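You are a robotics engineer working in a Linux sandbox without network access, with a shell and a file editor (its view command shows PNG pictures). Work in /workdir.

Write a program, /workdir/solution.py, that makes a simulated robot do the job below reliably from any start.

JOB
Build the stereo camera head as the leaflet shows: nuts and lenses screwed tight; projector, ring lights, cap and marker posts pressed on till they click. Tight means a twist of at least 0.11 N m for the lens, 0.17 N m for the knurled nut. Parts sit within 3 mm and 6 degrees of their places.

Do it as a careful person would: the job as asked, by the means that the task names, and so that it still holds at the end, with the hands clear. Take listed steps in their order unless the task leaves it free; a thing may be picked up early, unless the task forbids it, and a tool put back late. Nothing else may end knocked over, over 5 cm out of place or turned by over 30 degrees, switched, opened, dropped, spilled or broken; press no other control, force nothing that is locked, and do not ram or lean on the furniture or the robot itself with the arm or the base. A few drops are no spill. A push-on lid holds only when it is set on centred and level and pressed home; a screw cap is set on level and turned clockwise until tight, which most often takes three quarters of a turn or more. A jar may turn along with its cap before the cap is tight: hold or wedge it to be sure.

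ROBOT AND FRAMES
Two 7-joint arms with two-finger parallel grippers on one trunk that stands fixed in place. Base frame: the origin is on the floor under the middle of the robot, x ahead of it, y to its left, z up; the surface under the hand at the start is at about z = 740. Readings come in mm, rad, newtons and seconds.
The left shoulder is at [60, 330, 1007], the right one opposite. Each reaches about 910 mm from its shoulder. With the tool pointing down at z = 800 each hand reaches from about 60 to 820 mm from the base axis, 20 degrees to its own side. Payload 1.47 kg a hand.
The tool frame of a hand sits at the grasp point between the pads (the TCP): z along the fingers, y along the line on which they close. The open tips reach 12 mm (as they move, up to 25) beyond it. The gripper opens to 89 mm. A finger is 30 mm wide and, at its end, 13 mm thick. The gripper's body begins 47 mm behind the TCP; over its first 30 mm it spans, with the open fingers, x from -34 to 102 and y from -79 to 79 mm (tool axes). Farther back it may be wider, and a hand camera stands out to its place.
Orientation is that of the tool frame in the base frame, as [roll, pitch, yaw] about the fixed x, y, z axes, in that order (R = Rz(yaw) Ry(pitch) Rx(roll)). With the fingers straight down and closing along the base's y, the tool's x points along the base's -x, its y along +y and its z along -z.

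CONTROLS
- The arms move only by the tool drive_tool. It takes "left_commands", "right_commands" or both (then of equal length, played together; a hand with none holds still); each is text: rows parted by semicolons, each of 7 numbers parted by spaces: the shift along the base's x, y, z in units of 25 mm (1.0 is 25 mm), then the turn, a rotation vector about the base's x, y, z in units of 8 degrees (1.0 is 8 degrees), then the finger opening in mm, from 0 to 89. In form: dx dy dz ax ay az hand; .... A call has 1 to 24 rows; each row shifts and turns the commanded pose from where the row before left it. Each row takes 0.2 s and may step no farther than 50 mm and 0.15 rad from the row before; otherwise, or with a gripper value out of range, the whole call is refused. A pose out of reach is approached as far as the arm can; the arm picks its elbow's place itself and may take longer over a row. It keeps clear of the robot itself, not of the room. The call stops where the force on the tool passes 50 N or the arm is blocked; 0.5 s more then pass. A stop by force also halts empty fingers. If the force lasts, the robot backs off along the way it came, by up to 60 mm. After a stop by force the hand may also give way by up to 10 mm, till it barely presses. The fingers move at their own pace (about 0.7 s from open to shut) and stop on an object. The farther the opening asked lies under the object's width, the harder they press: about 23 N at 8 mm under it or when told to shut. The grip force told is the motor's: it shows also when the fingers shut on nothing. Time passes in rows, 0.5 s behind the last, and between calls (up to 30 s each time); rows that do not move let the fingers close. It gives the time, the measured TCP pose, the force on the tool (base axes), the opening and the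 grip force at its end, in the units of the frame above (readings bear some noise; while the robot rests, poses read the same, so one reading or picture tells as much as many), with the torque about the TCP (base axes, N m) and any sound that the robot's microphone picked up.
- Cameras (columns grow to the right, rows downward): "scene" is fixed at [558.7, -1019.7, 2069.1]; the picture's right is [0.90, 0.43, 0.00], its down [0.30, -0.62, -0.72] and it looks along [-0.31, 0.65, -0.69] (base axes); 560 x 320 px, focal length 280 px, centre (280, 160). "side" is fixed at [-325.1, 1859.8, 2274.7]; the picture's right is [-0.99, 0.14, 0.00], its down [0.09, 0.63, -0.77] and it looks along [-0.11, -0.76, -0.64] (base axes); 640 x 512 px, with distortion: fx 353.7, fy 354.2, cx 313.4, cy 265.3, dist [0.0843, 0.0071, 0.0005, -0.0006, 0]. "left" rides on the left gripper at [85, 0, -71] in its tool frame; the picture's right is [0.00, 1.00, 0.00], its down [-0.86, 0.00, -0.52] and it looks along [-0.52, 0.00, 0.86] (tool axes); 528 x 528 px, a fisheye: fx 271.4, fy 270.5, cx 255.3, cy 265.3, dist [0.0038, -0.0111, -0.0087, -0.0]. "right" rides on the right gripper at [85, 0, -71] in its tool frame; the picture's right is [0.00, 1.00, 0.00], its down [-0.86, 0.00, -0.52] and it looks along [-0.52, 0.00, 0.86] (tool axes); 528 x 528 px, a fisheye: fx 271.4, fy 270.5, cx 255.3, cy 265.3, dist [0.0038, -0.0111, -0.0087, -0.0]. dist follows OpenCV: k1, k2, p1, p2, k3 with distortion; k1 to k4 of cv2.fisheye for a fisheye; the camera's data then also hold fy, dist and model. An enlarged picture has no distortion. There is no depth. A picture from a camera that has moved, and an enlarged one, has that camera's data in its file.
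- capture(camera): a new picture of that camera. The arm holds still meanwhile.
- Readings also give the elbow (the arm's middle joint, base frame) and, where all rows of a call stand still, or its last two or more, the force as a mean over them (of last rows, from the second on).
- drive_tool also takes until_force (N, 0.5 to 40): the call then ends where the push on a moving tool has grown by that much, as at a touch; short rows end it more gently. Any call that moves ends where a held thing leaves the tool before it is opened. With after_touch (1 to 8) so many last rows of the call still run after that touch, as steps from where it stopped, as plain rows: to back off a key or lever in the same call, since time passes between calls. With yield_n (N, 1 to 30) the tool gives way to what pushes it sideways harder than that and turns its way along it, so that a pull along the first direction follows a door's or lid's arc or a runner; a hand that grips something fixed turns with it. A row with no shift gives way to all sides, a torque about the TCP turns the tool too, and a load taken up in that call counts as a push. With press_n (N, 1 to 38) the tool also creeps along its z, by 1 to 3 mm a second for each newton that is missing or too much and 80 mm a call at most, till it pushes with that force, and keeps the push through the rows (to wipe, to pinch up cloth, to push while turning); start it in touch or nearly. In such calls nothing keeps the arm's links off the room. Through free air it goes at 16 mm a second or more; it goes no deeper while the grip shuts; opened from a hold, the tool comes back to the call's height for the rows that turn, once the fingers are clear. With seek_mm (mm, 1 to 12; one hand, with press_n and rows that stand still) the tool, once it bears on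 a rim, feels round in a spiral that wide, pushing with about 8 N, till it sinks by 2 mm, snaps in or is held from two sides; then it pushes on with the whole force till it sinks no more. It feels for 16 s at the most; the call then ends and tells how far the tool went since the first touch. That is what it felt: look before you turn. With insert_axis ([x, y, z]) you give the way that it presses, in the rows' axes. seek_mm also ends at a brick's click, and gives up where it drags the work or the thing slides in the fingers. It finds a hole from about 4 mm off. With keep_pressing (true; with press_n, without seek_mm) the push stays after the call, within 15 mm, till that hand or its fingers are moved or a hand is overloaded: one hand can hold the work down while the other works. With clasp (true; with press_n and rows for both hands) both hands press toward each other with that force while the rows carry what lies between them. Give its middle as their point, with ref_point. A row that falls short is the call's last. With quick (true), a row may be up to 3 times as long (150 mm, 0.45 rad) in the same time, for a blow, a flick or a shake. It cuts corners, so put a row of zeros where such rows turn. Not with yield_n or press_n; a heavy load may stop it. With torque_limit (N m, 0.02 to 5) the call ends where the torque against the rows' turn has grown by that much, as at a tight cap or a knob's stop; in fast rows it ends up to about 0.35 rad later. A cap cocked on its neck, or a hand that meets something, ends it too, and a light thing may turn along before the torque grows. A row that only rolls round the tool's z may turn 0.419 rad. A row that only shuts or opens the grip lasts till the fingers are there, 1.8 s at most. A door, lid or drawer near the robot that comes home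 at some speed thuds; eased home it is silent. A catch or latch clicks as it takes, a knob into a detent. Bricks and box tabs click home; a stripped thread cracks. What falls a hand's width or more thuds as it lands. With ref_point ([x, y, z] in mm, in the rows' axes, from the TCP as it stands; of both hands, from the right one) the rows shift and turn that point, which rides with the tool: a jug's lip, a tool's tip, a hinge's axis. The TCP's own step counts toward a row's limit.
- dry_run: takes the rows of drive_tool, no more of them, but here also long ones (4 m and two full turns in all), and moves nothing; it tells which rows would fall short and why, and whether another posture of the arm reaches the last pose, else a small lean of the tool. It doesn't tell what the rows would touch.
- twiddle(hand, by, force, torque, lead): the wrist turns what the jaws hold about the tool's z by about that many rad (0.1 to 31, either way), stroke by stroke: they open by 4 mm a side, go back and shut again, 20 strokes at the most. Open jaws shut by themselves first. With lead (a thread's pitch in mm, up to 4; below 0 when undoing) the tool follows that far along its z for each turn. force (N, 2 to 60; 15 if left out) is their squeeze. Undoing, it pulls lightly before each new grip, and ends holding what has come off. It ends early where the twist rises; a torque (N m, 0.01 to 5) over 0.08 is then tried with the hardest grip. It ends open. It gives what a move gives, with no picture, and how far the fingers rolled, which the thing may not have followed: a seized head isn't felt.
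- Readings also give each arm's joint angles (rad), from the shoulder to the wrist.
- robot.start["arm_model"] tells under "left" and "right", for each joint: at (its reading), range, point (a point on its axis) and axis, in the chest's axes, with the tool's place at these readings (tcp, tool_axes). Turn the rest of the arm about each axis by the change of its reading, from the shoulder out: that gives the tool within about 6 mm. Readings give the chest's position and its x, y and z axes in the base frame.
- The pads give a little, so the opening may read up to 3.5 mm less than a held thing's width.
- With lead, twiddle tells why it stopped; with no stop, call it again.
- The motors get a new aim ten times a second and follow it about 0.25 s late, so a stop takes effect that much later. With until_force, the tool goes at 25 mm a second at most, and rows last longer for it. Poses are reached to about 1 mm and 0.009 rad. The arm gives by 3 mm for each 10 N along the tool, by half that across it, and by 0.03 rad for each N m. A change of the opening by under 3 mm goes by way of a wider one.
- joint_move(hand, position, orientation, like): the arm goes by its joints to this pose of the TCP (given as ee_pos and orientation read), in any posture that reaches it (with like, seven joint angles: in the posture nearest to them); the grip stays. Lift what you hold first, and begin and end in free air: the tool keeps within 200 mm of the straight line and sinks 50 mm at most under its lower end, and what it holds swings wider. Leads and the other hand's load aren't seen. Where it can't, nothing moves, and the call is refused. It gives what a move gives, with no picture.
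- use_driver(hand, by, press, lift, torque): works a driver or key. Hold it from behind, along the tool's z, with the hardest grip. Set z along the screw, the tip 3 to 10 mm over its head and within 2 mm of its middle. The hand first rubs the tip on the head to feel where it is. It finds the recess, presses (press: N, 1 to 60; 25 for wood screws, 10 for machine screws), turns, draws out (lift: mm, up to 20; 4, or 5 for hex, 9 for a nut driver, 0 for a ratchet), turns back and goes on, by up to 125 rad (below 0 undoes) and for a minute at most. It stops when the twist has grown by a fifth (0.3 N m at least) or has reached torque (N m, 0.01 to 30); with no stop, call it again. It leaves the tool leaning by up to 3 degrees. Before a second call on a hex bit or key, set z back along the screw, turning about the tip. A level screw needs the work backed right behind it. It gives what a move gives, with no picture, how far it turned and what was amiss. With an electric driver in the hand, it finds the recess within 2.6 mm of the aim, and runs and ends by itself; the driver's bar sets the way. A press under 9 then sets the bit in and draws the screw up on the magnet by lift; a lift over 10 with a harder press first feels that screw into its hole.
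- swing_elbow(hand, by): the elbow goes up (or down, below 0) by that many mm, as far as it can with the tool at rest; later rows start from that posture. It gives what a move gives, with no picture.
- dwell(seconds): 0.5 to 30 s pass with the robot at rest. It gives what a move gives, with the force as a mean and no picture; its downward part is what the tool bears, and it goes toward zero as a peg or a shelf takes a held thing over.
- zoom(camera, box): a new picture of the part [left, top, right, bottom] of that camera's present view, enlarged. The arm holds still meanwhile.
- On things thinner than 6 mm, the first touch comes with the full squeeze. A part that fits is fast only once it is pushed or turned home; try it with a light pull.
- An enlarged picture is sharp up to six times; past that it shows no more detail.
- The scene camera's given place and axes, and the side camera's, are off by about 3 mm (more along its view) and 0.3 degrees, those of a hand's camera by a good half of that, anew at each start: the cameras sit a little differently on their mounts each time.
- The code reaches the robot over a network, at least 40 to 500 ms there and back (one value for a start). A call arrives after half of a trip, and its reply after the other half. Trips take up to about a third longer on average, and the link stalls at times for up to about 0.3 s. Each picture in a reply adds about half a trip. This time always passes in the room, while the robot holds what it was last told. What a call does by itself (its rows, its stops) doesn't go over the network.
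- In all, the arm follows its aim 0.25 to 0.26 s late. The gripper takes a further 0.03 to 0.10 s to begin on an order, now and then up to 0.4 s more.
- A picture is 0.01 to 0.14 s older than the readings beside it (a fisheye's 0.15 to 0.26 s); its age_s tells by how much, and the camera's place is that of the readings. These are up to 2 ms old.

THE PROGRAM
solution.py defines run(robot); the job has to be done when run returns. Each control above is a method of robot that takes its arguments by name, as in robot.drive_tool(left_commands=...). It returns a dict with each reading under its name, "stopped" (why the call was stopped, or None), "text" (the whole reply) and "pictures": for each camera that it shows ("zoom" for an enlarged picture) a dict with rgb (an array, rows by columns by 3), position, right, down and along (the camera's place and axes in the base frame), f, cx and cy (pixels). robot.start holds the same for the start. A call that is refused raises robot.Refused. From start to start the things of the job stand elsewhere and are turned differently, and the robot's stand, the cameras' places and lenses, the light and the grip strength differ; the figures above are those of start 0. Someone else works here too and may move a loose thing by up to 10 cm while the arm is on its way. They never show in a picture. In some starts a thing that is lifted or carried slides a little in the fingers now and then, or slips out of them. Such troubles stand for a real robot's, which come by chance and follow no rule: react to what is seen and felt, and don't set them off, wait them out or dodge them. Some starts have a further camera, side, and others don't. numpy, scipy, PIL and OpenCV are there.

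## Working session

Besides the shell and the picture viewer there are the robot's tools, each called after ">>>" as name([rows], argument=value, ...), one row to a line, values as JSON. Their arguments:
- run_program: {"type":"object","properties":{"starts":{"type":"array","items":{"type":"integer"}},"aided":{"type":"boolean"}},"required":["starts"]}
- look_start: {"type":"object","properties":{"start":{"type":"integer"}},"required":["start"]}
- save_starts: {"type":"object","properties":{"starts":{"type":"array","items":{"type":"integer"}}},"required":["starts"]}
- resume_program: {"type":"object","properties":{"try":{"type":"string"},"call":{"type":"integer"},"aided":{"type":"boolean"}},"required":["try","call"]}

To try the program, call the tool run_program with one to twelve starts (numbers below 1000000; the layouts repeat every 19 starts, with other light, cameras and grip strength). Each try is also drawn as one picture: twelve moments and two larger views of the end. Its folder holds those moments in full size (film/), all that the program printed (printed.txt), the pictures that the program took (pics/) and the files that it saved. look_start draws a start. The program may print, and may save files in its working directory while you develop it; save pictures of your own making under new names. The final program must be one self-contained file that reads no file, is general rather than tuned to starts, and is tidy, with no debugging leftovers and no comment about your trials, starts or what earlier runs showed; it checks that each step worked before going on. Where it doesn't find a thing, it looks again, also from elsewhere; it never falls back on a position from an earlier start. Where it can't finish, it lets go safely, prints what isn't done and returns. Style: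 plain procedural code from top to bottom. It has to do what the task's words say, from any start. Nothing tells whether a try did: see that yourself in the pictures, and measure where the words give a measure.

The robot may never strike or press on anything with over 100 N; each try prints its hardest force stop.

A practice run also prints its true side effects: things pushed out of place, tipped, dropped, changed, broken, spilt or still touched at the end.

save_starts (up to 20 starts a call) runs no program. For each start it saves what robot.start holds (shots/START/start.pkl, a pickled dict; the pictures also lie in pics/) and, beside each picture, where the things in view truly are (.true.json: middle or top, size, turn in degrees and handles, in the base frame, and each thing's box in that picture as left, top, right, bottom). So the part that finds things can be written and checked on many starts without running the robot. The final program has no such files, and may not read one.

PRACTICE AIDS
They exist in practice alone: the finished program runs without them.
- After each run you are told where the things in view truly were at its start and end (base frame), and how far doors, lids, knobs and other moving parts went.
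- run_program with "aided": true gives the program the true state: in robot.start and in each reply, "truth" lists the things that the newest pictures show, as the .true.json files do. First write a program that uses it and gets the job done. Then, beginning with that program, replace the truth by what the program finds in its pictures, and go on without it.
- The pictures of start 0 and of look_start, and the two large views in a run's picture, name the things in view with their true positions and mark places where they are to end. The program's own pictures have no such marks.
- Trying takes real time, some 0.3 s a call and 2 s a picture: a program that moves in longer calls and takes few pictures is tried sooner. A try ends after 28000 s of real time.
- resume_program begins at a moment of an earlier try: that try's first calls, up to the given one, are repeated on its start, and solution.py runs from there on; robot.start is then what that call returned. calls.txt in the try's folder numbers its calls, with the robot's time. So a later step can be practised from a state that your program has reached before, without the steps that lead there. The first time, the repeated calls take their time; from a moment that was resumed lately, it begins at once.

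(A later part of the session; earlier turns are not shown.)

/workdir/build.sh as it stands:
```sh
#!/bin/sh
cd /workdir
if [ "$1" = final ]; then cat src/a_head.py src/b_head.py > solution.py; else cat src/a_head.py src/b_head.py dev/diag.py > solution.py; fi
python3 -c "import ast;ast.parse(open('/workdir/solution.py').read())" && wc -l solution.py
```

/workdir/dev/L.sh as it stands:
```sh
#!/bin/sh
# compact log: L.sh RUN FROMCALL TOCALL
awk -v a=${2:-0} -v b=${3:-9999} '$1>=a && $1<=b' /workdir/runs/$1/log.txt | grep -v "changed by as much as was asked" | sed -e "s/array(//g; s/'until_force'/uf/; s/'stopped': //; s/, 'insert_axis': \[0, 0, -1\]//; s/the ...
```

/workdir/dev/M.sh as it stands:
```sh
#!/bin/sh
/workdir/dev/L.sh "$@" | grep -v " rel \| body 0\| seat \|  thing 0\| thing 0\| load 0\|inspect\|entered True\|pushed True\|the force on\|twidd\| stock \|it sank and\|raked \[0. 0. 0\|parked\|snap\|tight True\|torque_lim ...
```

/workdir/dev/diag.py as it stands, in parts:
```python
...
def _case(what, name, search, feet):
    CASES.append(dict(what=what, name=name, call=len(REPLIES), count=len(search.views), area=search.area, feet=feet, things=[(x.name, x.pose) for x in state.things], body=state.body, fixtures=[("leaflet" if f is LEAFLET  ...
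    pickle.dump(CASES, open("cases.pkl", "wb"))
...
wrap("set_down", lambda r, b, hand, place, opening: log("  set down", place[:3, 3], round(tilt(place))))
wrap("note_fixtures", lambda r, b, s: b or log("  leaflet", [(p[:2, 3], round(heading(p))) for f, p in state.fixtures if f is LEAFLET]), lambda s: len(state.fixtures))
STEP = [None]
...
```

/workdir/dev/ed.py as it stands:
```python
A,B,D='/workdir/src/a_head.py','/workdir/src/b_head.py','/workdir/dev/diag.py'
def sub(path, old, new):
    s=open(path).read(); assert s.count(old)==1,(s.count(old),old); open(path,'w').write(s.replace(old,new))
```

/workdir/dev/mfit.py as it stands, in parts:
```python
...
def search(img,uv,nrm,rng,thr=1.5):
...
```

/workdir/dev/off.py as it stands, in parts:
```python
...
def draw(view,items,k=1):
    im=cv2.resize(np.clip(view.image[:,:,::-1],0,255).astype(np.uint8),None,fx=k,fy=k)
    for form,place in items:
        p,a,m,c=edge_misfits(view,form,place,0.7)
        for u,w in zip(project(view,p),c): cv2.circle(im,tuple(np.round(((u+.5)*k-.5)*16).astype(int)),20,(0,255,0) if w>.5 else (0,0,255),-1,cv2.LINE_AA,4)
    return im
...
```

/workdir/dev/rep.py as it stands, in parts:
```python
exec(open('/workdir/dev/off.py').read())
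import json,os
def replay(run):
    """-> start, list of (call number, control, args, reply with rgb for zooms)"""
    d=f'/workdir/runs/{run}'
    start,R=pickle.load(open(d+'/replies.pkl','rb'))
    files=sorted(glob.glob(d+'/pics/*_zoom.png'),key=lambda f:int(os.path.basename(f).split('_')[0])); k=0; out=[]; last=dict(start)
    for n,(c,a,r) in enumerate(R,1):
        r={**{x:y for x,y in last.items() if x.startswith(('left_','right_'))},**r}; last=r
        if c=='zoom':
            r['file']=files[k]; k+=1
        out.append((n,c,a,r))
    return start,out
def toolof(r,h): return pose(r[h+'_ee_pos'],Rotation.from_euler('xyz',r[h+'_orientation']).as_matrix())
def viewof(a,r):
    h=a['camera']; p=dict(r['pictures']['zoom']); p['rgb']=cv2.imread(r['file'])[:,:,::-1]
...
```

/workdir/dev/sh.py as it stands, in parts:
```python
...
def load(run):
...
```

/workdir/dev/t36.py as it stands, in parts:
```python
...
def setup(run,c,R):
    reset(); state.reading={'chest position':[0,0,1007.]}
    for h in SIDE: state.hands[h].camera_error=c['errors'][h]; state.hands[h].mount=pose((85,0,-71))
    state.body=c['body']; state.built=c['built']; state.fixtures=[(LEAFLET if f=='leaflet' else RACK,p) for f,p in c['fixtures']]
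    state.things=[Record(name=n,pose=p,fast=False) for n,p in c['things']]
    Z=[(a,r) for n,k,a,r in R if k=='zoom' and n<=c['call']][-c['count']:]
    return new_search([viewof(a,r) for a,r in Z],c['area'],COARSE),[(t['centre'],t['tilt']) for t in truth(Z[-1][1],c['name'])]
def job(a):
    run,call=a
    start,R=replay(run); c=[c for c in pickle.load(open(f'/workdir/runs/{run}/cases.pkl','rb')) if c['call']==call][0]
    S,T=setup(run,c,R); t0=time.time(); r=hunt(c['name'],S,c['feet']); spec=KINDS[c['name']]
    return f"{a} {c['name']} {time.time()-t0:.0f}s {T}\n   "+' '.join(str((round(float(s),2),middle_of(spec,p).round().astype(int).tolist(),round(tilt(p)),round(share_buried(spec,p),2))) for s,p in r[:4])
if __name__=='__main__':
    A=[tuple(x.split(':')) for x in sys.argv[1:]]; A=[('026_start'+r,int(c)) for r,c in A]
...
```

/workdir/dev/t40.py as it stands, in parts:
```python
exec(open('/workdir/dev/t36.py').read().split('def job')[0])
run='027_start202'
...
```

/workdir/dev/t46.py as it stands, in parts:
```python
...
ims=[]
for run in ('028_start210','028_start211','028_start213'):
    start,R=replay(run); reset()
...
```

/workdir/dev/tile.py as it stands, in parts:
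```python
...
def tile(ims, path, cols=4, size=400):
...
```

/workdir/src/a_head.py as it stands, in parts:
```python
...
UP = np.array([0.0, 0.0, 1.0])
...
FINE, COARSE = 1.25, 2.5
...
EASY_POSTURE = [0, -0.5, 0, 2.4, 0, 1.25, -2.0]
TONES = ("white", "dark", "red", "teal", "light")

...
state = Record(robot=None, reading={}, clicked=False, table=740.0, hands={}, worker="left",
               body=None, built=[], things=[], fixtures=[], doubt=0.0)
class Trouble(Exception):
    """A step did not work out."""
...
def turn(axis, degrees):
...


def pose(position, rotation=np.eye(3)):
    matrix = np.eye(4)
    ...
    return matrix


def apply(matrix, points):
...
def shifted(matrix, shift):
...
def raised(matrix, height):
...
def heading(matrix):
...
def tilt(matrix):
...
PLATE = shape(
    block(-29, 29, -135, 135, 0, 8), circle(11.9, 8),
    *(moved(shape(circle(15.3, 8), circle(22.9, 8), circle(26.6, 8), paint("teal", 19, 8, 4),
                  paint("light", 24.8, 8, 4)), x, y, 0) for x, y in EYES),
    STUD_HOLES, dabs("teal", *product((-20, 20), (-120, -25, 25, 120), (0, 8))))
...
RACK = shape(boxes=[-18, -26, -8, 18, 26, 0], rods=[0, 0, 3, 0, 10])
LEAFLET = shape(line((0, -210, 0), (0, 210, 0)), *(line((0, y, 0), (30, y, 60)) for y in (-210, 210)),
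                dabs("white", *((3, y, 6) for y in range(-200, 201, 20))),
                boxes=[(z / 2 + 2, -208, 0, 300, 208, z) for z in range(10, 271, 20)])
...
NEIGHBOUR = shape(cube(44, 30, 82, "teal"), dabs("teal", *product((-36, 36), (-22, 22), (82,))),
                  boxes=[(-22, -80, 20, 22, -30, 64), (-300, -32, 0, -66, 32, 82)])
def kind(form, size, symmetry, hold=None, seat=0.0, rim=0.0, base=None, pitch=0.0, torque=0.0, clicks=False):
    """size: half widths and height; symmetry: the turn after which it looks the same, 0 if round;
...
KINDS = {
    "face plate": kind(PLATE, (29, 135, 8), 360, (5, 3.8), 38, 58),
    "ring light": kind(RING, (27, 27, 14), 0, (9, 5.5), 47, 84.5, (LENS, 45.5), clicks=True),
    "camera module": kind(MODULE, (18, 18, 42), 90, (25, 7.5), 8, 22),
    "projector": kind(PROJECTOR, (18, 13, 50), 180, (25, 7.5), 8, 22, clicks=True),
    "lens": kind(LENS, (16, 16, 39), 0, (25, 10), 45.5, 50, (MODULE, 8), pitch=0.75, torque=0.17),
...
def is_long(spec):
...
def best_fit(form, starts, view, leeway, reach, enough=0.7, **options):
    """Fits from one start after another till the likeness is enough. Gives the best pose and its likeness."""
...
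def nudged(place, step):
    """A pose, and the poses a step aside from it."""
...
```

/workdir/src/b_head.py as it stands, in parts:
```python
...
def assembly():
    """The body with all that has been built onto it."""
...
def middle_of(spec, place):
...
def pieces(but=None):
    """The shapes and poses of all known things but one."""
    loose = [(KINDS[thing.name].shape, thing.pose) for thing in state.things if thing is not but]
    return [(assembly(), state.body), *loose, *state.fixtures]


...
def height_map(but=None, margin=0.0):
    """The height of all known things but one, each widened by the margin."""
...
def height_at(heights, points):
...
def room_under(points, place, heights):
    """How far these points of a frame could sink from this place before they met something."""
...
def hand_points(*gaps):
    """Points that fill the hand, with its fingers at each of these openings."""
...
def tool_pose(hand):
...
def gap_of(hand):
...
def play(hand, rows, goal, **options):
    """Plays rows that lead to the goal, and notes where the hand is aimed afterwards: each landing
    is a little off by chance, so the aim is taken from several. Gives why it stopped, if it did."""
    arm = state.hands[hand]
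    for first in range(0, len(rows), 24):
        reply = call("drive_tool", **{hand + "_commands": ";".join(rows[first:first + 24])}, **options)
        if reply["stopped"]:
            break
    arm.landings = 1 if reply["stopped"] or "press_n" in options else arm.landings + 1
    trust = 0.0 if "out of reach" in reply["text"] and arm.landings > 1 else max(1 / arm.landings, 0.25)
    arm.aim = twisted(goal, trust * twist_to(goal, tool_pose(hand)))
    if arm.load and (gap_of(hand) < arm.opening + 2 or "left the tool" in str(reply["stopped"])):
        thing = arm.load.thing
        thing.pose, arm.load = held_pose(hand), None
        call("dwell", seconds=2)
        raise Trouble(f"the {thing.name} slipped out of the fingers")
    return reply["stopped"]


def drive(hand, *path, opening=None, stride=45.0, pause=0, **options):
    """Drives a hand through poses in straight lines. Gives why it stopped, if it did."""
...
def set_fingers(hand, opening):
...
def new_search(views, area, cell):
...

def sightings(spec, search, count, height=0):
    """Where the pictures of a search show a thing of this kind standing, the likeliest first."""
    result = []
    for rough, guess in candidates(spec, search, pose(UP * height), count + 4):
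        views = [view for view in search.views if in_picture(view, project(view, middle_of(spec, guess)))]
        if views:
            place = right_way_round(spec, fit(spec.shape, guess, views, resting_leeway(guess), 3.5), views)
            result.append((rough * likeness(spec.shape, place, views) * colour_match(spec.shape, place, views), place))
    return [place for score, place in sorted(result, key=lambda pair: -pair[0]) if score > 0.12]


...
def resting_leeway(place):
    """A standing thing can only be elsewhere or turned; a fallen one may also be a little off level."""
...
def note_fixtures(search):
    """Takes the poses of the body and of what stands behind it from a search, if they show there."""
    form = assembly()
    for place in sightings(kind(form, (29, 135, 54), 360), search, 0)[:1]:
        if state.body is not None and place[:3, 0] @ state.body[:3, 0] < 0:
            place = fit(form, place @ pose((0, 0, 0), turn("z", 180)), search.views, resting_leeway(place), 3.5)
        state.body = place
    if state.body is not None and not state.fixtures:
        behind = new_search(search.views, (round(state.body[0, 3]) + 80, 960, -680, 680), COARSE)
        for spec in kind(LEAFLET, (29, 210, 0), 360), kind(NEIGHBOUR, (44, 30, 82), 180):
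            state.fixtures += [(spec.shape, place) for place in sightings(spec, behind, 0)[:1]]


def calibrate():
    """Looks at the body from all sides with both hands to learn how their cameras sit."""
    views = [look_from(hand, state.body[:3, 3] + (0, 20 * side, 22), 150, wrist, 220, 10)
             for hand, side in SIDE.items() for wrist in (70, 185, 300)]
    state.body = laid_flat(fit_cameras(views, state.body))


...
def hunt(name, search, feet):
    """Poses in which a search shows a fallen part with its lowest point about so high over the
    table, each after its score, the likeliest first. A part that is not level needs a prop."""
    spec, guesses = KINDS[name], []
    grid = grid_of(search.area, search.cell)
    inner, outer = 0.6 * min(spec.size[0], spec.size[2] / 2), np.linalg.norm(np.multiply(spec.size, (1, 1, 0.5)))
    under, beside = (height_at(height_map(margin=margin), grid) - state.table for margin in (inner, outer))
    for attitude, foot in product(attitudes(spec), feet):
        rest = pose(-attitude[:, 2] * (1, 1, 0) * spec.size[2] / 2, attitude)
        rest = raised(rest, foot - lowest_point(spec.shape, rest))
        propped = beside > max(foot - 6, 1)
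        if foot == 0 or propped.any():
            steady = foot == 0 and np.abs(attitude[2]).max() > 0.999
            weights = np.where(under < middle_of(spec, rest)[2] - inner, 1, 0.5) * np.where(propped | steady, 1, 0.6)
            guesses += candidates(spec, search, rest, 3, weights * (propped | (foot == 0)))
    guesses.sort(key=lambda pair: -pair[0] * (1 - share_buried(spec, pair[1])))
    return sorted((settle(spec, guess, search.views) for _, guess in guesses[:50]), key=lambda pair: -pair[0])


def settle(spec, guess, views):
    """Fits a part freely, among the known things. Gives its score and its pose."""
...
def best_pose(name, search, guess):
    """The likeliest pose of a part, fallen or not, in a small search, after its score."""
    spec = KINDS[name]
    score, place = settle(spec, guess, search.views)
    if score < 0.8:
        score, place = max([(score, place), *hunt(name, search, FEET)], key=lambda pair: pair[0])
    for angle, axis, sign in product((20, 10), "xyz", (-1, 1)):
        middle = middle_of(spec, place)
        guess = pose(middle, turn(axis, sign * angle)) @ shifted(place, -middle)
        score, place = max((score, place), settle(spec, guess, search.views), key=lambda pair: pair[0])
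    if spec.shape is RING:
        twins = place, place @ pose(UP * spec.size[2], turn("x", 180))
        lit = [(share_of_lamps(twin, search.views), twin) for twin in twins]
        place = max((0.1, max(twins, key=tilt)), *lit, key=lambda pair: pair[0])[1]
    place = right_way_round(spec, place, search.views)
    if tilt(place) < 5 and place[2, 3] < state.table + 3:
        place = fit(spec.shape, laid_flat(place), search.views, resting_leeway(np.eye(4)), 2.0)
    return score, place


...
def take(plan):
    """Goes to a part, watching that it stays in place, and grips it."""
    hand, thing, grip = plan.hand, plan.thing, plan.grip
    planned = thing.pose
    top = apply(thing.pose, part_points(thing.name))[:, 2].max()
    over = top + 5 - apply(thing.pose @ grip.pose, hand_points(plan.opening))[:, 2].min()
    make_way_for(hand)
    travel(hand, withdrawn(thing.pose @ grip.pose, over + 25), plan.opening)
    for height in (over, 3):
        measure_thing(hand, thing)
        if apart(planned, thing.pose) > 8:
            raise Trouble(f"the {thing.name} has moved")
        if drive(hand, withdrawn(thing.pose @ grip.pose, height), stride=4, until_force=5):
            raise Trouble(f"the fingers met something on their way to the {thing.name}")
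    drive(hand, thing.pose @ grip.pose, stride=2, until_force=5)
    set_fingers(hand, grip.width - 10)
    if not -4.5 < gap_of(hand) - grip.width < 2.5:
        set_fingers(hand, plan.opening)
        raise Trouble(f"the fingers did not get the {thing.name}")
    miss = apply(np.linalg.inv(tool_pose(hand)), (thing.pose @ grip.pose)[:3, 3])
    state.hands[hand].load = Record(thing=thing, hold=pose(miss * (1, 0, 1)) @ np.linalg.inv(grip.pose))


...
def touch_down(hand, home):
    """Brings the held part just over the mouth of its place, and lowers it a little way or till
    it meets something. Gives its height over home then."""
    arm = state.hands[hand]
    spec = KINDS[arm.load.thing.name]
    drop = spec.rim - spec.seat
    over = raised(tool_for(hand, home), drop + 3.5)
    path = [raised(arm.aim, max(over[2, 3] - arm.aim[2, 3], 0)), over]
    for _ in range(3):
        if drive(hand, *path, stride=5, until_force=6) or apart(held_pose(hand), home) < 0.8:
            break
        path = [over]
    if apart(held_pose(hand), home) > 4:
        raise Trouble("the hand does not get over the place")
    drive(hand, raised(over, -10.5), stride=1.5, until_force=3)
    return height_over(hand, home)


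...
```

View /workdir/v/a.png

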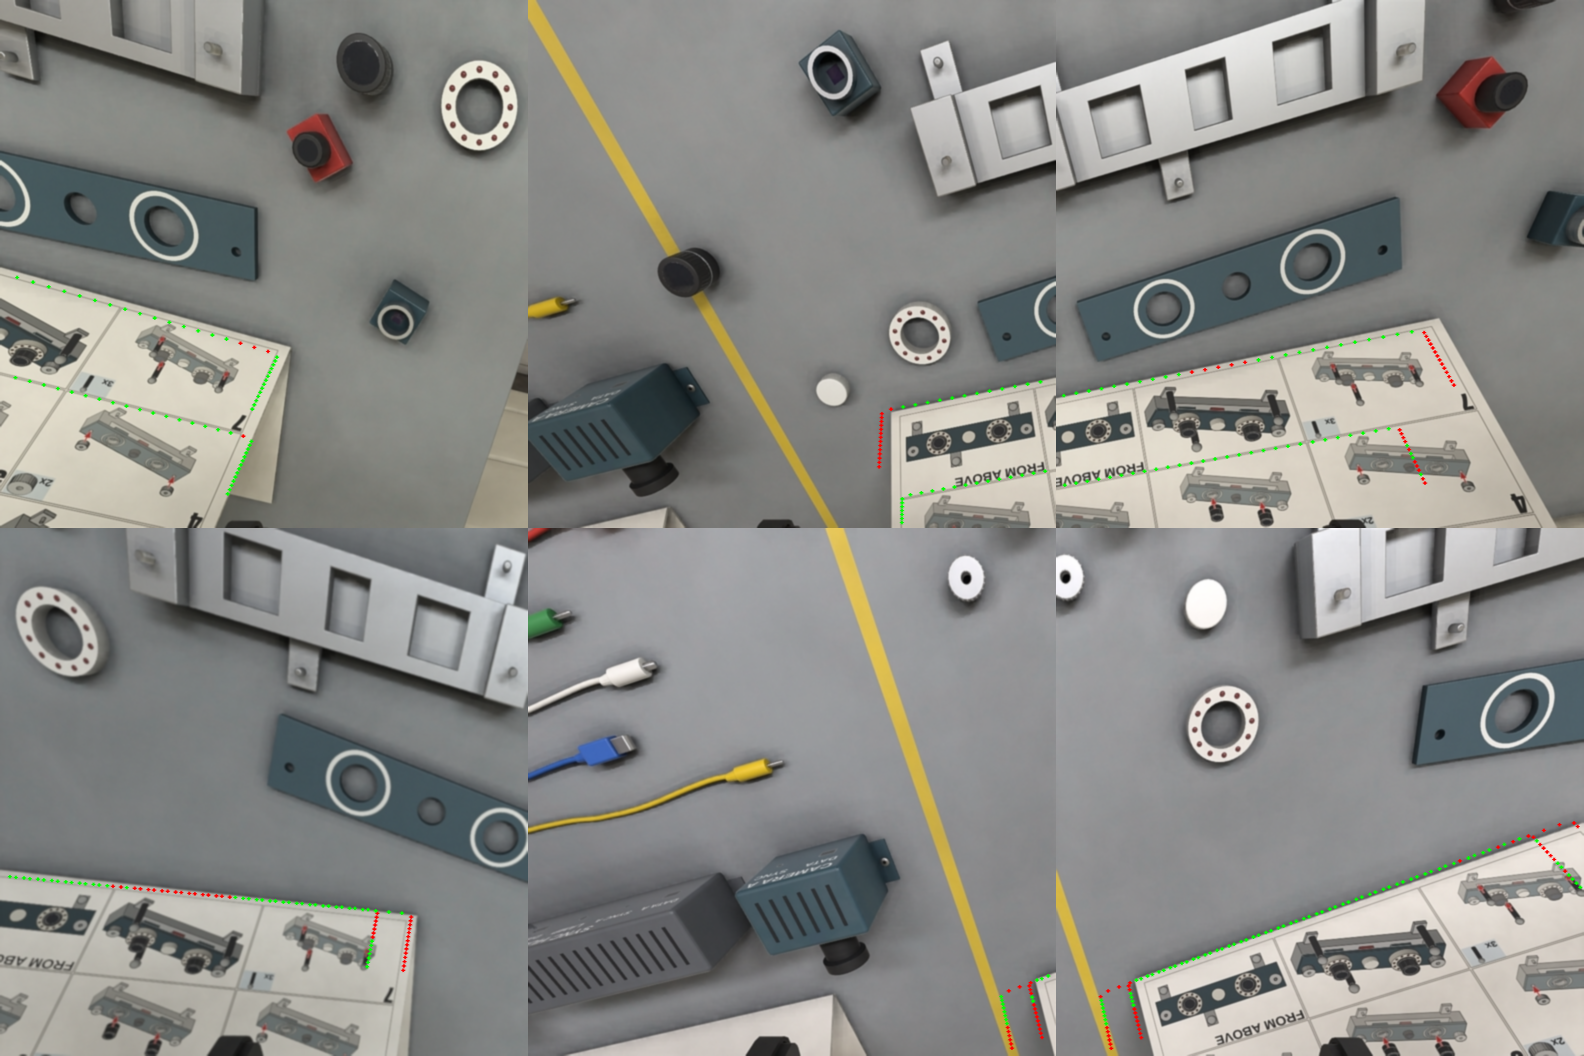

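```bash
cd /workdir; export OMP_NUM_THREADS=1 OPENBLAS_NUM_THREADS=1; cat > /tmp/e1.py <<'E'
exec(open('/workdir/dev/ed.py').read())
sub(B,'''    if state.body is not None and not state.fixtures:
        behind = new_search(search.views, (round(state.body[0, 3]) + 80, 960, -680, 680), COARSE)
        for spec in kind(LEAFLET, (29, 210, 0), 360), kind(NEIGHBOUR, (44, 30, 82), 180):
            state.fixtures += [(spec.shape, place) for place in sightings(spec, behind, 0)[:1]]
''','''    for spec in kind(LEAFLET, (29, 210, 0), 360), kind(NEIGHBOUR, (44, 30, 82), 180):
        if state.body is not None and all(form is not spec.shape for form, _ in state.fixtures):
            behind = new_search(search.views, (round(state.body[0, 3]) + 80, 960, -680, 680), COARSE)
            places = sightings(spec, behind, 0, least=0.2)
            nearest = [place for place in places if place[0, 3] < min(other[0, 3] for other in places) + 40]
            state.fixtures += [(spec.shape, place) for place in nearest[:1]]
''')
sub(B,'def sightings(spec, search, count, height=0):','def sightings(spec, search, count, height=0, least=0.12):')
sub(B,'''    return [place for score, place in sorted(result, key=lambda pair: -pair[0]) if score > 0.12]''','''    search.maps.clear()
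    return [place for score, place in sorted(result, key=lambda pair: -pair[0]) if score > least]''')
sub(B,'''            calibrate()
            search.maps = {}
''','''            calibrate()
''')
# leaflet is no prop
sub(B,'''    return [(assembly(), state.body), *loose, *state.fixtures]''','''    return [(assembly(), state.body), *loose, *(fixture for fixture in state.fixtures if fixture[0] is not but)]''')
sub(B,'''    under, beside = (height_at(height_map(margin=margin), grid) - state.table for margin in (inner, outer))
''','''    under = height_at(height_map(margin=inner), grid) - state.table
    beside = height_at(height_map(LEAFLET, outer), grid) - state.table
''')
# twins
sub(B,'''    for angle, axis, sign in product((20, 10), "xyz", (-1, 1)):
        middle = middle_of(spec, place)
        guess = pose(middle, turn(axis, sign * angle)) @ shifted(place, -middle)
        score, place = max((score, place), settle(spec, guess, search.views), key=lambda pair: pair[0])
''','''    twins = [(turn("z", angle), slide) for angle in (0, 180, 90, 270) for slide in (-5, 0, 5)]
    for spin, slide in twins + [(turn(axis, angle), 0) for angle in (-20, 20, -10, 10) for axis in "xyz"]:
        middle = middle_of(spec, place)
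        guess = pose(middle, spin) @ shifted(place, -middle) @ pose(UP * slide)
        score, place = max((score, place), settle(spec, guess, search.views), key=lambda pair: pair[0])
''')
# light grip
sub(B,'''    miss = apply(np.linalg.inv(tool_pose(hand)), (thing.pose @ grip.pose)[:3, 3])
''','''    if not is_long(KINDS[thing.name]):
        set_fingers(hand, gap_of(hand) - LIGHT_GRIP)
    miss = apply(np.linalg.inv(tool_pose(hand)), (thing.pose @ grip.pose)[:3, 3])
''')
sub(B,'''    set_fingers(hand, grip.width - 10)
''','''    set_fingers(hand, grip.width - FIRM_GRIP)
''')
sub(B,'''    spec = KINDS[arm.load.thing.name]
    for force in (4,) if gently''','''    spec = KINDS[arm.load.thing.name]
    set_fingers(hand, min(arm.opening, gap_of(hand) - FIRM_GRIP + 1))
    for force in (4,) if gently''')
sub(A,'''TONES = (''','''# How far the fingers are told to close past a part's width: to carry it, and to push it home.
LIGHT_GRIP, FIRM_GRIP = 4.5, 10
TONES = (''')
# shake-out
sub(B,'''        call("dwell", seconds=2)
        raise Trouble(f"the {thing.name} slipped out of the fingers")
    return reply["stopped"]
''','''        shake_out(hand, thing)
        raise Trouble(f"the {thing.name} slipped out of the fingers")
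    return reply["stopped"]


def shake_out(hand, thing):
    """Opens the hand low over the things, since a small part that has slipped may be caught between its links."""
    arm, spec = state.hands[hand], KINDS[thing.name]
    call("dwell", seconds=2)
    if not is_long(spec):
        room = room_under(hand_points(89, round(gap_of(hand))), arm.aim, height_map(thing, 8))
        drive(hand, raised(arm.aim, max(2 * spec.size[0], spec.size[2]) + 5 - room), stride=5, until_force=2)
        drive(hand, opening=89, pause=8)
''')
sub(D,'''("leaflet" if f is LEAFLET else "rack", p)''','''("leaflet" if f is LEAFLET else "rack" if f is RACK else "neighbour", p)''')
sub(D,'''for f, p in state.fixtures if f is LEAFLET]''','''for f, p in state.fixtures if f is not RACK]''')
sub('/workdir/dev/t36.py','''(LEAFLET if f=='leaflet' else RACK,p)''','''({'leaflet':LEAFLET,'rack':RACK,'neighbour':NEIGHBOUR}[f],p)''')
E
python3 /tmp/e1.py; cat > dev/t48.py <<'E'
exec(open('/workdir/dev/t36.py').read().split('def job')[0])
def job(a):
    run,call,nb=a
    start,R=replay(run); c=[c for c in pickle.load(open(f'/workdir/runs/{run}/cases.pkl','rb')) if c['call']==call][0]
    S,T=setup(run,c,R); t0=time.time(); spec=KINDS[c['name']]
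    if nb: state.fixtures.append((NEIGHBOUR,pose((674,-490,740),turn('z',91))))
    mid=np.array([np.mean(c['area'][:2]),np.mean(c['area'][2:]),740])
    s,p=best_pose(c['name'],S,pose(mid))
    return f"{a} {c['name']} {time.time()-t0:.0f}s {s:.2f} {middle_of(spec,p)} {tilt(p):.0f} axis {p[:3,2]} {T}"
if __name__=='__main__':
    with mp.Pool(2) as P:
        for r in P.imap(job,[('028_start210',c,nb) for c in (286,307,337,344,370,384) for nb in (0,1)]): print(r,flush=True)
E
python3 dev/t48.py
```

```text
('028_start210', 286, 0) lens 6s 0.71 [ 604.36 -432.8   756.41] 88 axis [ 0.9  -0.42  0.03] [([619.0, 255.0, 759.0], 0), ([604.0, -433.0, 756.0], 90)]
('028_start210', 286, 1) lens 15s 0.71 [ 604.32 -432.81  756.45] 88 axis [ 0.91 -0.42  0.03] [([619.0, 255.0, 759.0], 0), ([604.0, -433.0, 756.0], 90)]
('028_start210', 307, 0) lens 7s 0.73 [ 604.29 -432.71  756.44] 89 axis [ 0.9  -0.43  0.02] [([619.0, 255.0, 759.0], 0), ([604.0, -433.0, 756.0], 90)]
('028_start210', 307, 1) lens 15s 0.73 [ 604.28 -432.71  756.49] 89 axis [ 0.91 -0.42  0.02] [([619.0, 255.0, 759.0], 0), ([604.0, -433.0, 756.0], 90)]
('028_start210', 337, 0) lens 7s 0.67 [ 604.38 -432.76  756.81] 89 axis [ 0.91 -0.42  0.02] [([619.0, 255.0, 759.0], 0), ([604.0, -433.0, 756.0], 90)]
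('028_start210', 337, 1) lens 15s 0.67 [ 604.4  -432.76  756.8 ] 89 axis [ 0.9  -0.42  0.03] [([619.0, 255.0, 759.0], 0), ([604.0, -433.0, 756.0], 90)]
('028_start210', 344, 0) lens 6s 0.74 [ 604.25 -432.66  756.35] 89 axis [ 0.91 -0.42  0.02] [([619.0, 255.0, 759.0], 0), ([604.0, -433.0, 756.0], 90)]
('028_start210', 344, 1) lens 15s 0.74 [ 604.25 -432.66  756.35] 89 axis [ 0.91 -0.42  0.02] [([619.0, 255.0, 759.0], 0), ([604.0, -433.0, 756.0], 90)]
('028_start210', 370, 0) lens 6s 0.75 [ 604.22 -432.86  756.19] 89 axis [ 0.91 -0.42  0.02] [([619.0, 255.0, 759.0], 0), ([604.0, -433.0, 756.0], 90)]
('028_start210', 370, 1) lens 13s 0.75 [ 604.22 -432.86  756.19] 89 axis [ 0.91 -0.42  0.02] [([619.0, 255.0, 759.0], 0), ([604.0, -433.0, 756.0], 90)]
('028_start210', 384, 0) lens 6s 0.72 [ 604.31 -432.7   756.42] 89 axis [ 0.91 -0.42  0.02] [([619.0, 255.0, 759.0], 0), ([604.0, -433.0, 756.0], 90)]
('028_start210', 384, 1) lens 13s 0.72 [ 604.33 -432.7   756.33] 89 axis [ 0.9  -0.43  0.02] [([619.0, 255.0, 759.0], 0), ([604.0, -433.0, 756.0], 90)]
```

```bash
cd /workdir; cat > /tmp/e1.py <<'E'
exec(open('/workdir/dev/ed.py').read())
sub(B,'''    set_fingers(hand, min(arm.opening, gap_of(hand) - FIRM_GRIP + 1))
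''','''    if not is_long(spec):
        set_fingers(hand, gap_of(hand) - FIRM_GRIP)
''')
E
python3 /tmp/e1.py; ./build.sh; grep -c "slipped" runs/02[78]_*/log.txt | tr '\n' ' '; 
cat > dev/mon.sh <<'E'
#!/bin/sh
while true; do echo "$(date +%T) $(free -m | awk '/Mem/{print $3,$7}') $(ps -eo rss,comm --sort=-rss | awk '/python/{printf "%d ", $1/1024}')"; sleep 10; done > /workdir/dev/mon.txt
E
chmod +x dev/mon.sh; nohup setsid dev/mon.sh >/dev/null 2>&1 &
```

```text
1818 solution.py
runs/027_start190/log.txt:0 runs/027_start193/log.txt:0 runs/027_start195/log.txt:1 runs/027_start197/log.txt:0 runs/027_start198/log.txt:1 runs/027_start199/log.txt:2 runs/027_start202/log.txt:0 runs/027_start203/log.txt:1 runs/027_start204/log.txt:1 runs/027_start205/log.txt:1 runs/027_start206/log.txt:0 runs/027_start207/log.txt:0 runs/028_start210/log.txt:1 runs/028_start211/log.txt:0 runs/028_start213/log.txt:0 runs/028_start215/log.txt:1 runs/028_start219/log.txt:0 runs/028_start220/log.txt:2 runs/028_start227/log.txt:0 runs/028_start228/log.txt:0 runs/028_start231/log.txt:0 runs/028_start237/log.txt:0 runs/028_start242/log.txt:0 runs/028_start245/log.txt:2 
```

>>> run_program(starts=[237,210,245,204,195,198,199,203,205,215,220,227], aided=true)

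```text
start 237: the simulator could not run this start; take another

start 210: the simulator could not run this start; take another

start 245: the simulator could not run this start; take another

start 204: the simulator could not run this start; take another

start 195: the simulator could not run this start; take another

start 198: the simulator could not run this start; take another

start 199: the simulator could not run this start; take another

start 203: the simulator could not run this start; take another

start 205: the simulator could not run this start; take another

start 215: the simulator could not run this start; take another

start 220: the simulator could not run this start; take another

start 227: the simulator could not run this start; take another
```

```bash
cd /workdir; df -h /workdir /tmp | cat; free -m; tail -5 dev/mon.txt; wc -l dev/mon.txt; ls -dt runs/* | head -3; du -sh runs; ps aux --sort=-rss | head -8 | cut -c1-160; python3 -c "import solution; print('import ok')"
```

```text
Filesystem      Size  Used Avail Use% Mounted on
/dev/vda        252G  3.7G   78G   5% /
/dev/vda        252G  3.7G   78G   5% /
               total        used        free      shared  buff/cache   available
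Mem:            3987         431        3337          13         482        3556
Swap:              0           0           0
runs/028_start245
runs/028_start210
runs/028_start215
2.2G	runs
USER       PID %CPU %MEM    VSZ   RSS TTY      STAT START   TIME COMMAND
root         1  0.5  0.3  63564 12456 ?        S<Ll 16:19   1:50 /process_api --firecracker-init --addr 0.0.0.0:2024 --max-ws-buffer-size 32768 --block-local-co
agent    18826  0.0  0.1   7112  4188 ?        R    22:08   0:00 ps aux --sort=-rss
agent      838  0.0  0.0   5904  3396 ?        Ss   16:20   0:00 bash /dev/fd/3
agent    18828  0.0  0.0   7696  3364 ?        S    22:08   0:00 cut -c1-160
agent    18827  0.0  0.0   7696  3288 ?        S    22:08   0:00 head -8
agent    18814  0.0  0.0   5904  3228 ?        S    22:08   0:00 bash /dev/fd/3
import oktail: cannot open 'dev/mon.txt' for reading: No such file or directory
wc: dev/mon.txt: No such file or directory
```

```bash
cd /workdir; ls -la dev/mon.sh; (sh dev/mon.sh >/tmp/mon.err 2>&1 &) ; sleep 3; cat dev/mon.txt /tmp/mon.err
```

```text
-rwxr-xr-x 1 agent agent 192 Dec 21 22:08 dev/mon.sh
22:08:56 431 3555 14 
```

>>> run_program(starts=[237], aided=true)

```text
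start 237: the program ran to its end; ended at 974 s after 549 calls; force stops 0; side effects: none; picture: runs/030_start237/film.png
truly, at the start (base frame, mm): face plate middle [706.0, 96.0, 744.0], turned -115.0 degrees; camera module middle [719.0, 297.0, 761.0], turned -143.0 degrees; camera module middle [779.0, -239.0, 761.0], turned 85.0 degrees; dot projector middle [409.0, 247.0, 765.0], turned -8.0 degrees; diffuser cap middle [474.0, -215.0, 746.0], turned -85.0 degrees; lens middle [544.0, 282.0, 759.0], turned 31.0 degrees; ring light middle [380.0, 172.0, 747.0], turned -173.0 degrees; knurled nut middle [631.0, 298.0, 748.0], turned 82.0 degrees; lens middle [513.0, -148.0, 759.0], turned 114.0 degrees; ring light middle [461.0, -355.0, 747.0], turned -97.0 degrees; knurled nut middle [418.0, -247.0, 748.0], turned -163.0 degrees; marker post middle [410.0, 100.0, 789.0], turned 90.0 degrees; marker post middle [410.0, 40.0, 789.0], turned 90.0 degrees; marker post middle [410.0, -20.0, 789.0], turned 90.0 degrees; stereo head body middle [545.0, 40.0, 767.0], turned -90.0 degrees; red plug middle [395.0, -468.0, 747.0], turned 0.0 degrees
truly, at the end (base frame, mm): face plate middle [544.0, 41.0, 782.0], turned -90.0 degrees; camera module middle [543.0, 105.0, 769.0], turned -178.0 degrees; camera module middle [544.0, -23.0, 769.0], turned -179.0 degrees; dot projector middle [543.0, 41.0, 773.0], turned -90.0 degrees; diffuser cap middle [543.0, 41.0, 795.0], turned -55.0 degrees; lens middle [543.0, 105.0, 805.0], turned 21.0 degrees; ring light middle [544.0, 105.0, 794.0], turned -143.0 degrees; knurled nut middle [551.0, 161.0, 795.0], turned 47.0 degrees; lens middle [544.0, -23.0, 805.0], turned 120.0 degrees; ring light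 middle [544.0, -23.0, 794.0], turned -66.0 degrees; knurled nut middle [552.0, -79.0, 795.0], turned -170.0 degrees; marker post middle [493.0, 141.0, 789.0], turned 105.0 degrees; marker post middle [494.0, -69.0, 789.0], turned 75.0 degrees; marker post middle [594.0, 11.0, 789.0], turned 75.0 degrees; red plug middle [395.0, -468.0, 747.0], turned 0.0 degrees; white plug middle [484.0, -515.0, 746.0], turned 0.0 degrees
Trying again: the camera module is not where it was.
Trying again: the camera module slipped out of the fingers.
Trying again: the face plate is not where it was.
Trying again: the face plate is not where it was.
The stereo camera head is built.
```

```bash
cd /workdir; awk '{print $2, $4, $5}' dev/mon.txt | sort -n | tail -3; dev/M.sh 030_start237 0 600 240 | grep -v "plan (" | head -50; grep -n "the face plate is not" -B8 runs/030_start237/log.txt | cut -c1-220 | head -40
```

```text
600 236 15
615 258 15
617 259 15
 3 7 == projector (0, 0)
 15 18 leaflet [([828.1, 81.6]), 0), ([ 675. , -435.9]), 91)]
 31 66 cameras [[-1.1, 0.6, 3.2, 0. , 0.2, -0. ]), [-1. , -0.2, -1.3, -0.1, -0. , -0.1])]
 54 115 == camera module (0, -64)
 78 148 == camera module (0, 64)
 82 156 !! back off the camera module is not where it was score 0.05 [([782.0, 283.0, 761.0], 0), ([545.0, -24.0, 769.0], 0)]
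 102 194 examined camera module 0.58 [781.3 283.8 761. ] tilt 0 E [ 0.7 -0.8 -0. ] yaw -142.0 tilt 0 cpu 4
 113 218 drive {} {'the held thing left the tool'} [588.5, 129.7, 851.3] F [-0.2, -1.4, 0.1] gap 31.6
 116 224 !! back off the camera module slipped out of the fingers score 0.87 [([613.0, 70.0, 761.0], 0), ([545.0, -24.0, 769.0], 0)]
 136 262 examined camera module 0.71 [611.4 70.9 761. ] tilt 0 E [ 1.6 -0.9 -0. ] yaw -104.0 tilt 0 cpu 10
 157 299 == face plate (0, 0)
 163 305 !! back off the face plate is not where it was score 0.45 [([706.0, 96.0, 744.0], 0)]
 183 342 !! back off the face plate is not where it was score 0.46 [([706.0, 96.0, 744.0], 0)]
 219 403 == nut (8, -120.3)
 269 512 == nut (8, 120.3)
 317 618 == lens (0, -64)
 358 698 == lens (0, 64)
 404 785 == cap (0, 0)
 432 824 == ring light (0, -64)
 456 856 == ring light (0, 64)
 480 887 == marker post (50, -30)
 502 916 == marker post (-50, -110)
 523 942 == marker post (-50, 100)
 548 973 truth [('face plat', [544.0, 41.0, 782.0], -90.0, 0), ('camera mo', [543.0, 105.0, 769.0], -178.0, 0), ('camera mo', [544.0, -23.0, 769.0], -179.0, 0), ('dot proje', [543.0, 41.0, 773.0], -90.0, 0), ('diffuser ', [543.0, 41.0, 795.
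 548 973 end built 14 cpu 119
62- 154   296      rel [0.4 0.3 0.2] 0.4  {}
63- 154   296   pushed True
64- 157   299   body 0.65 moved [-0.5 -0.3  0. ] 0.0 true-est [ 1.  -1.1  0. ] yaw -90.0 tilt 0
65- 157   299   inspect 0.87 height 0.4 off [ 0.1 -0.1] true-est [ 0.9 -2.  -0.4] yaw -180.0 tilt 0
66- 157   299 == face plate (0, 0)
67- 157   299   raked [0. 0. 0.] 0.0
68- 157   299 plan ('left', 12, (90.0, 0.0, 0.0, 1.0), 'tilt', 0, 0, 'at', array([706.2,  96.8, 740. ]), 'yaw', 65, '->', 90, 74, 74)
69- 161   303   thing 0.91 moved [-1.   0.7 -0. ] true-est [ 0.7 -1.6 -0. ] yaw -115.0 tilt 0
70: 163   305 !! back off  the face plate is not where it was score 0.45 [([706.0, 96.0, 744.0], 0)]
71- 177   320 stock [('face', [706, 97], 0), ('ring', [462, -355], 0), ('ring', [379, 173], 0), ('lens', [544, 284], 0), ('lens', [514, -147], 0), ('mark', [411, 40], 0), ('mark', [410, -20], 0), ('mark', [410, 100], 0),
72- 177   320   raked [0. 0. 0.] 0.0
73- 177   320 plan ('left', 13, (90.0, 0.0, 0.0, 1.0), 'tilt', 0, 0, 'at', array([706.3,  96.6, 740. ]), 'yaw', 65, '->', 90, 74, 74)
74- 181   340   thing 0.74 moved [-0.7  1.5  0. ] true-est [ 0.4 -2.1 -0. ] yaw -115.0 tilt 0
75: 183   342 !! back off  the face plate is not where it was score 0.46 [([706.0, 96.0, 744.0], 0)]
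```

```bash
cd /workdir; export OMP_NUM_THREADS=1 OPENBLAS_NUM_THREADS=1; sed -n '66,95p' runs/030_start237/log.txt | cut -c1-200 | grep -v stock; cat > /tmp/t49.py <<'E'
exec(open('/workdir/dev/t36.py').read().split('def job')[0])
run='030_start237'
start,R=replay(run); c=pickle.load(open(f'/workdir/runs/{run}/cases.pkl','rb'))[-1]
setup(run,c,R); ims=[]
for n,k,a,r in R:
    if k=='zoom' and n in (161,163,181,183,200,201,202,203):
        v=viewof(a,r); p=pose((705.5,97.5,740),turn('z',-25))
        p,s=best_fit(PLATE,nudged(p,4),v,resting_leeway(p),4.0,enough=0.65); print(n,s,p[:3,3],heading(p)); ims.append(draw(v,[(PLATE,p)],1))
tile(ims,'/workdir/v/a.png',3,528)
E
python3 /tmp/t49.py
```

```text
 157   299 == face plate (0, 0)
 157   299   raked [0. 0. 0.] 0.0
 157   299 plan ('left', 12, (90.0, 0.0, 0.0, 1.0), 'tilt', 0, 0, 'at', array([706.2,  96.8, 740. ]), 'yaw', 65, '->', 90, 74, 74)
 161   303   thing 0.91 moved [-1.   0.7 -0. ] true-est [ 0.7 -1.6 -0. ] yaw -115.0 tilt 0
 163   305 !! back off  the face plate is not where it was score 0.45 [([706.0, 96.0, 744.0], 0)]
 177   320   raked [0. 0. 0.] 0.0
 177   320 plan ('left', 13, (90.0, 0.0, 0.0, 1.0), 'tilt', 0, 0, 'at', array([706.3,  96.6, 740. ]), 'yaw', 65, '->', 90, 74, 74)
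 181   340   thing 0.74 moved [-0.7  1.5  0. ] true-est [ 0.4 -2.1 -0. ] yaw -115.0 tilt 0
 183   342 !! back off  the face plate is not where it was score 0.46 [([706.0, 96.0, 744.0], 0)]
 197   357   raked [0. 0. 0.] 0.0
 197   357 plan ('left', 16, (90.0, 0.0, 0.0, 1.0), 'tilt', 0, 0, 'at', array([706.3,  96.6, 740. ]), 'yaw', 65, '->', 90, 74, 74)
 201   375   thing 0.65 moved [-0.1  1.8  0. ] true-est [-0.3 -2.4 -0. ] yaw -115.0 tilt 0
 203   378   thing 0.54 moved [-0.3 -0.3  0. ] true-est [ 0.1 -2.1 -0. ] yaw -115.0 tilt 0
 209   384   load 0.81 slid [-0.8 -0.4 -2.5] [0.1 0.  0.1] true-est [ 1.1 -1.4 -1. ] yaw -90.0 tilt 0
 209   384   body 0.71 moved [-0.9 -0.9  0. ] -0.2 true-est [0.7 0.8 0. ] yaw -90.0 tilt 0
 209   384   seat 0.71 shift [ 0. -0.]
 210   388      rel [ 0.   0.2 23.3] 0.1  {'until_force': 6}
 211   389     drive {'until_force': 3} {'stopped': 'the force on the tool changed by as much as was asked'} [545.7, 40.6, 824.4] F [-1.0, -1.5, -0.4] gap 58.1
 211   389      rel [ 0.6  0.1 21. ] 0.1 stop {'until_force': 3}
 212   394     drive {'press_n': 6, 'seek_mm': 3, 'insert_axis': [0, 0, -1]} {'stopped': 'it sank and bears again, or is held from two sides', 'the left tool went since the first touch': '[-0.9, 2.3, 
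 212   394      rel [-0.3  3.2 11. ] 2.1 stop {'press_n': 6}
 212   394   entered True
 213   396     drive {'until_force': 6} {'stopped': 'the force on the tool changed by as much as was asked'} [545.3, 42.6, 814.2] F [-0.7, 0.0, -0.7] gap 58.1
 213   396      rel [ 0.3  3.1 10.7] 2.3 stop {'until_force': 6}
 214   397     drive {'until_force': 6} {'stopped': 'the force on the tool changed by as much as was asked'} [545.1, 42.8, 813.6] F [-0.1, 0.1, -1.0] gap 58.1
 214   397      rel [ 0.2  3.2 10.1] 2.1 stop {'until_force': 6}
 215   398      rel [0.1 2.9 6.8] 2.1  {'until_force': 10}
 216   400     drive {'until_force': 10} {'stopped': 'the force on the tool changed by as much as was asked'} [545.4, 41.9, 804.6] F [-0.5, 0.8, -0.9] gap 58.1
161 0.9080581234420683 [705.28  97.55 740.  ] -24.76452475967149
163 0.447893894306437 [706.78 100.42 740.  ] -24.854252946883612
181 0.7438206509446452 [705.6   98.14 740.  ] -24.806659681769073
183 0.4637991762379273 [706.41 100.03 740.  ] -24.856293709339713
201 0.6532952200334119 [706.25  98.35 740.  ] -24.798918841700694
203 0.5376073485244525 [705.94  98.08 740.  ] -24.806471813124737
```

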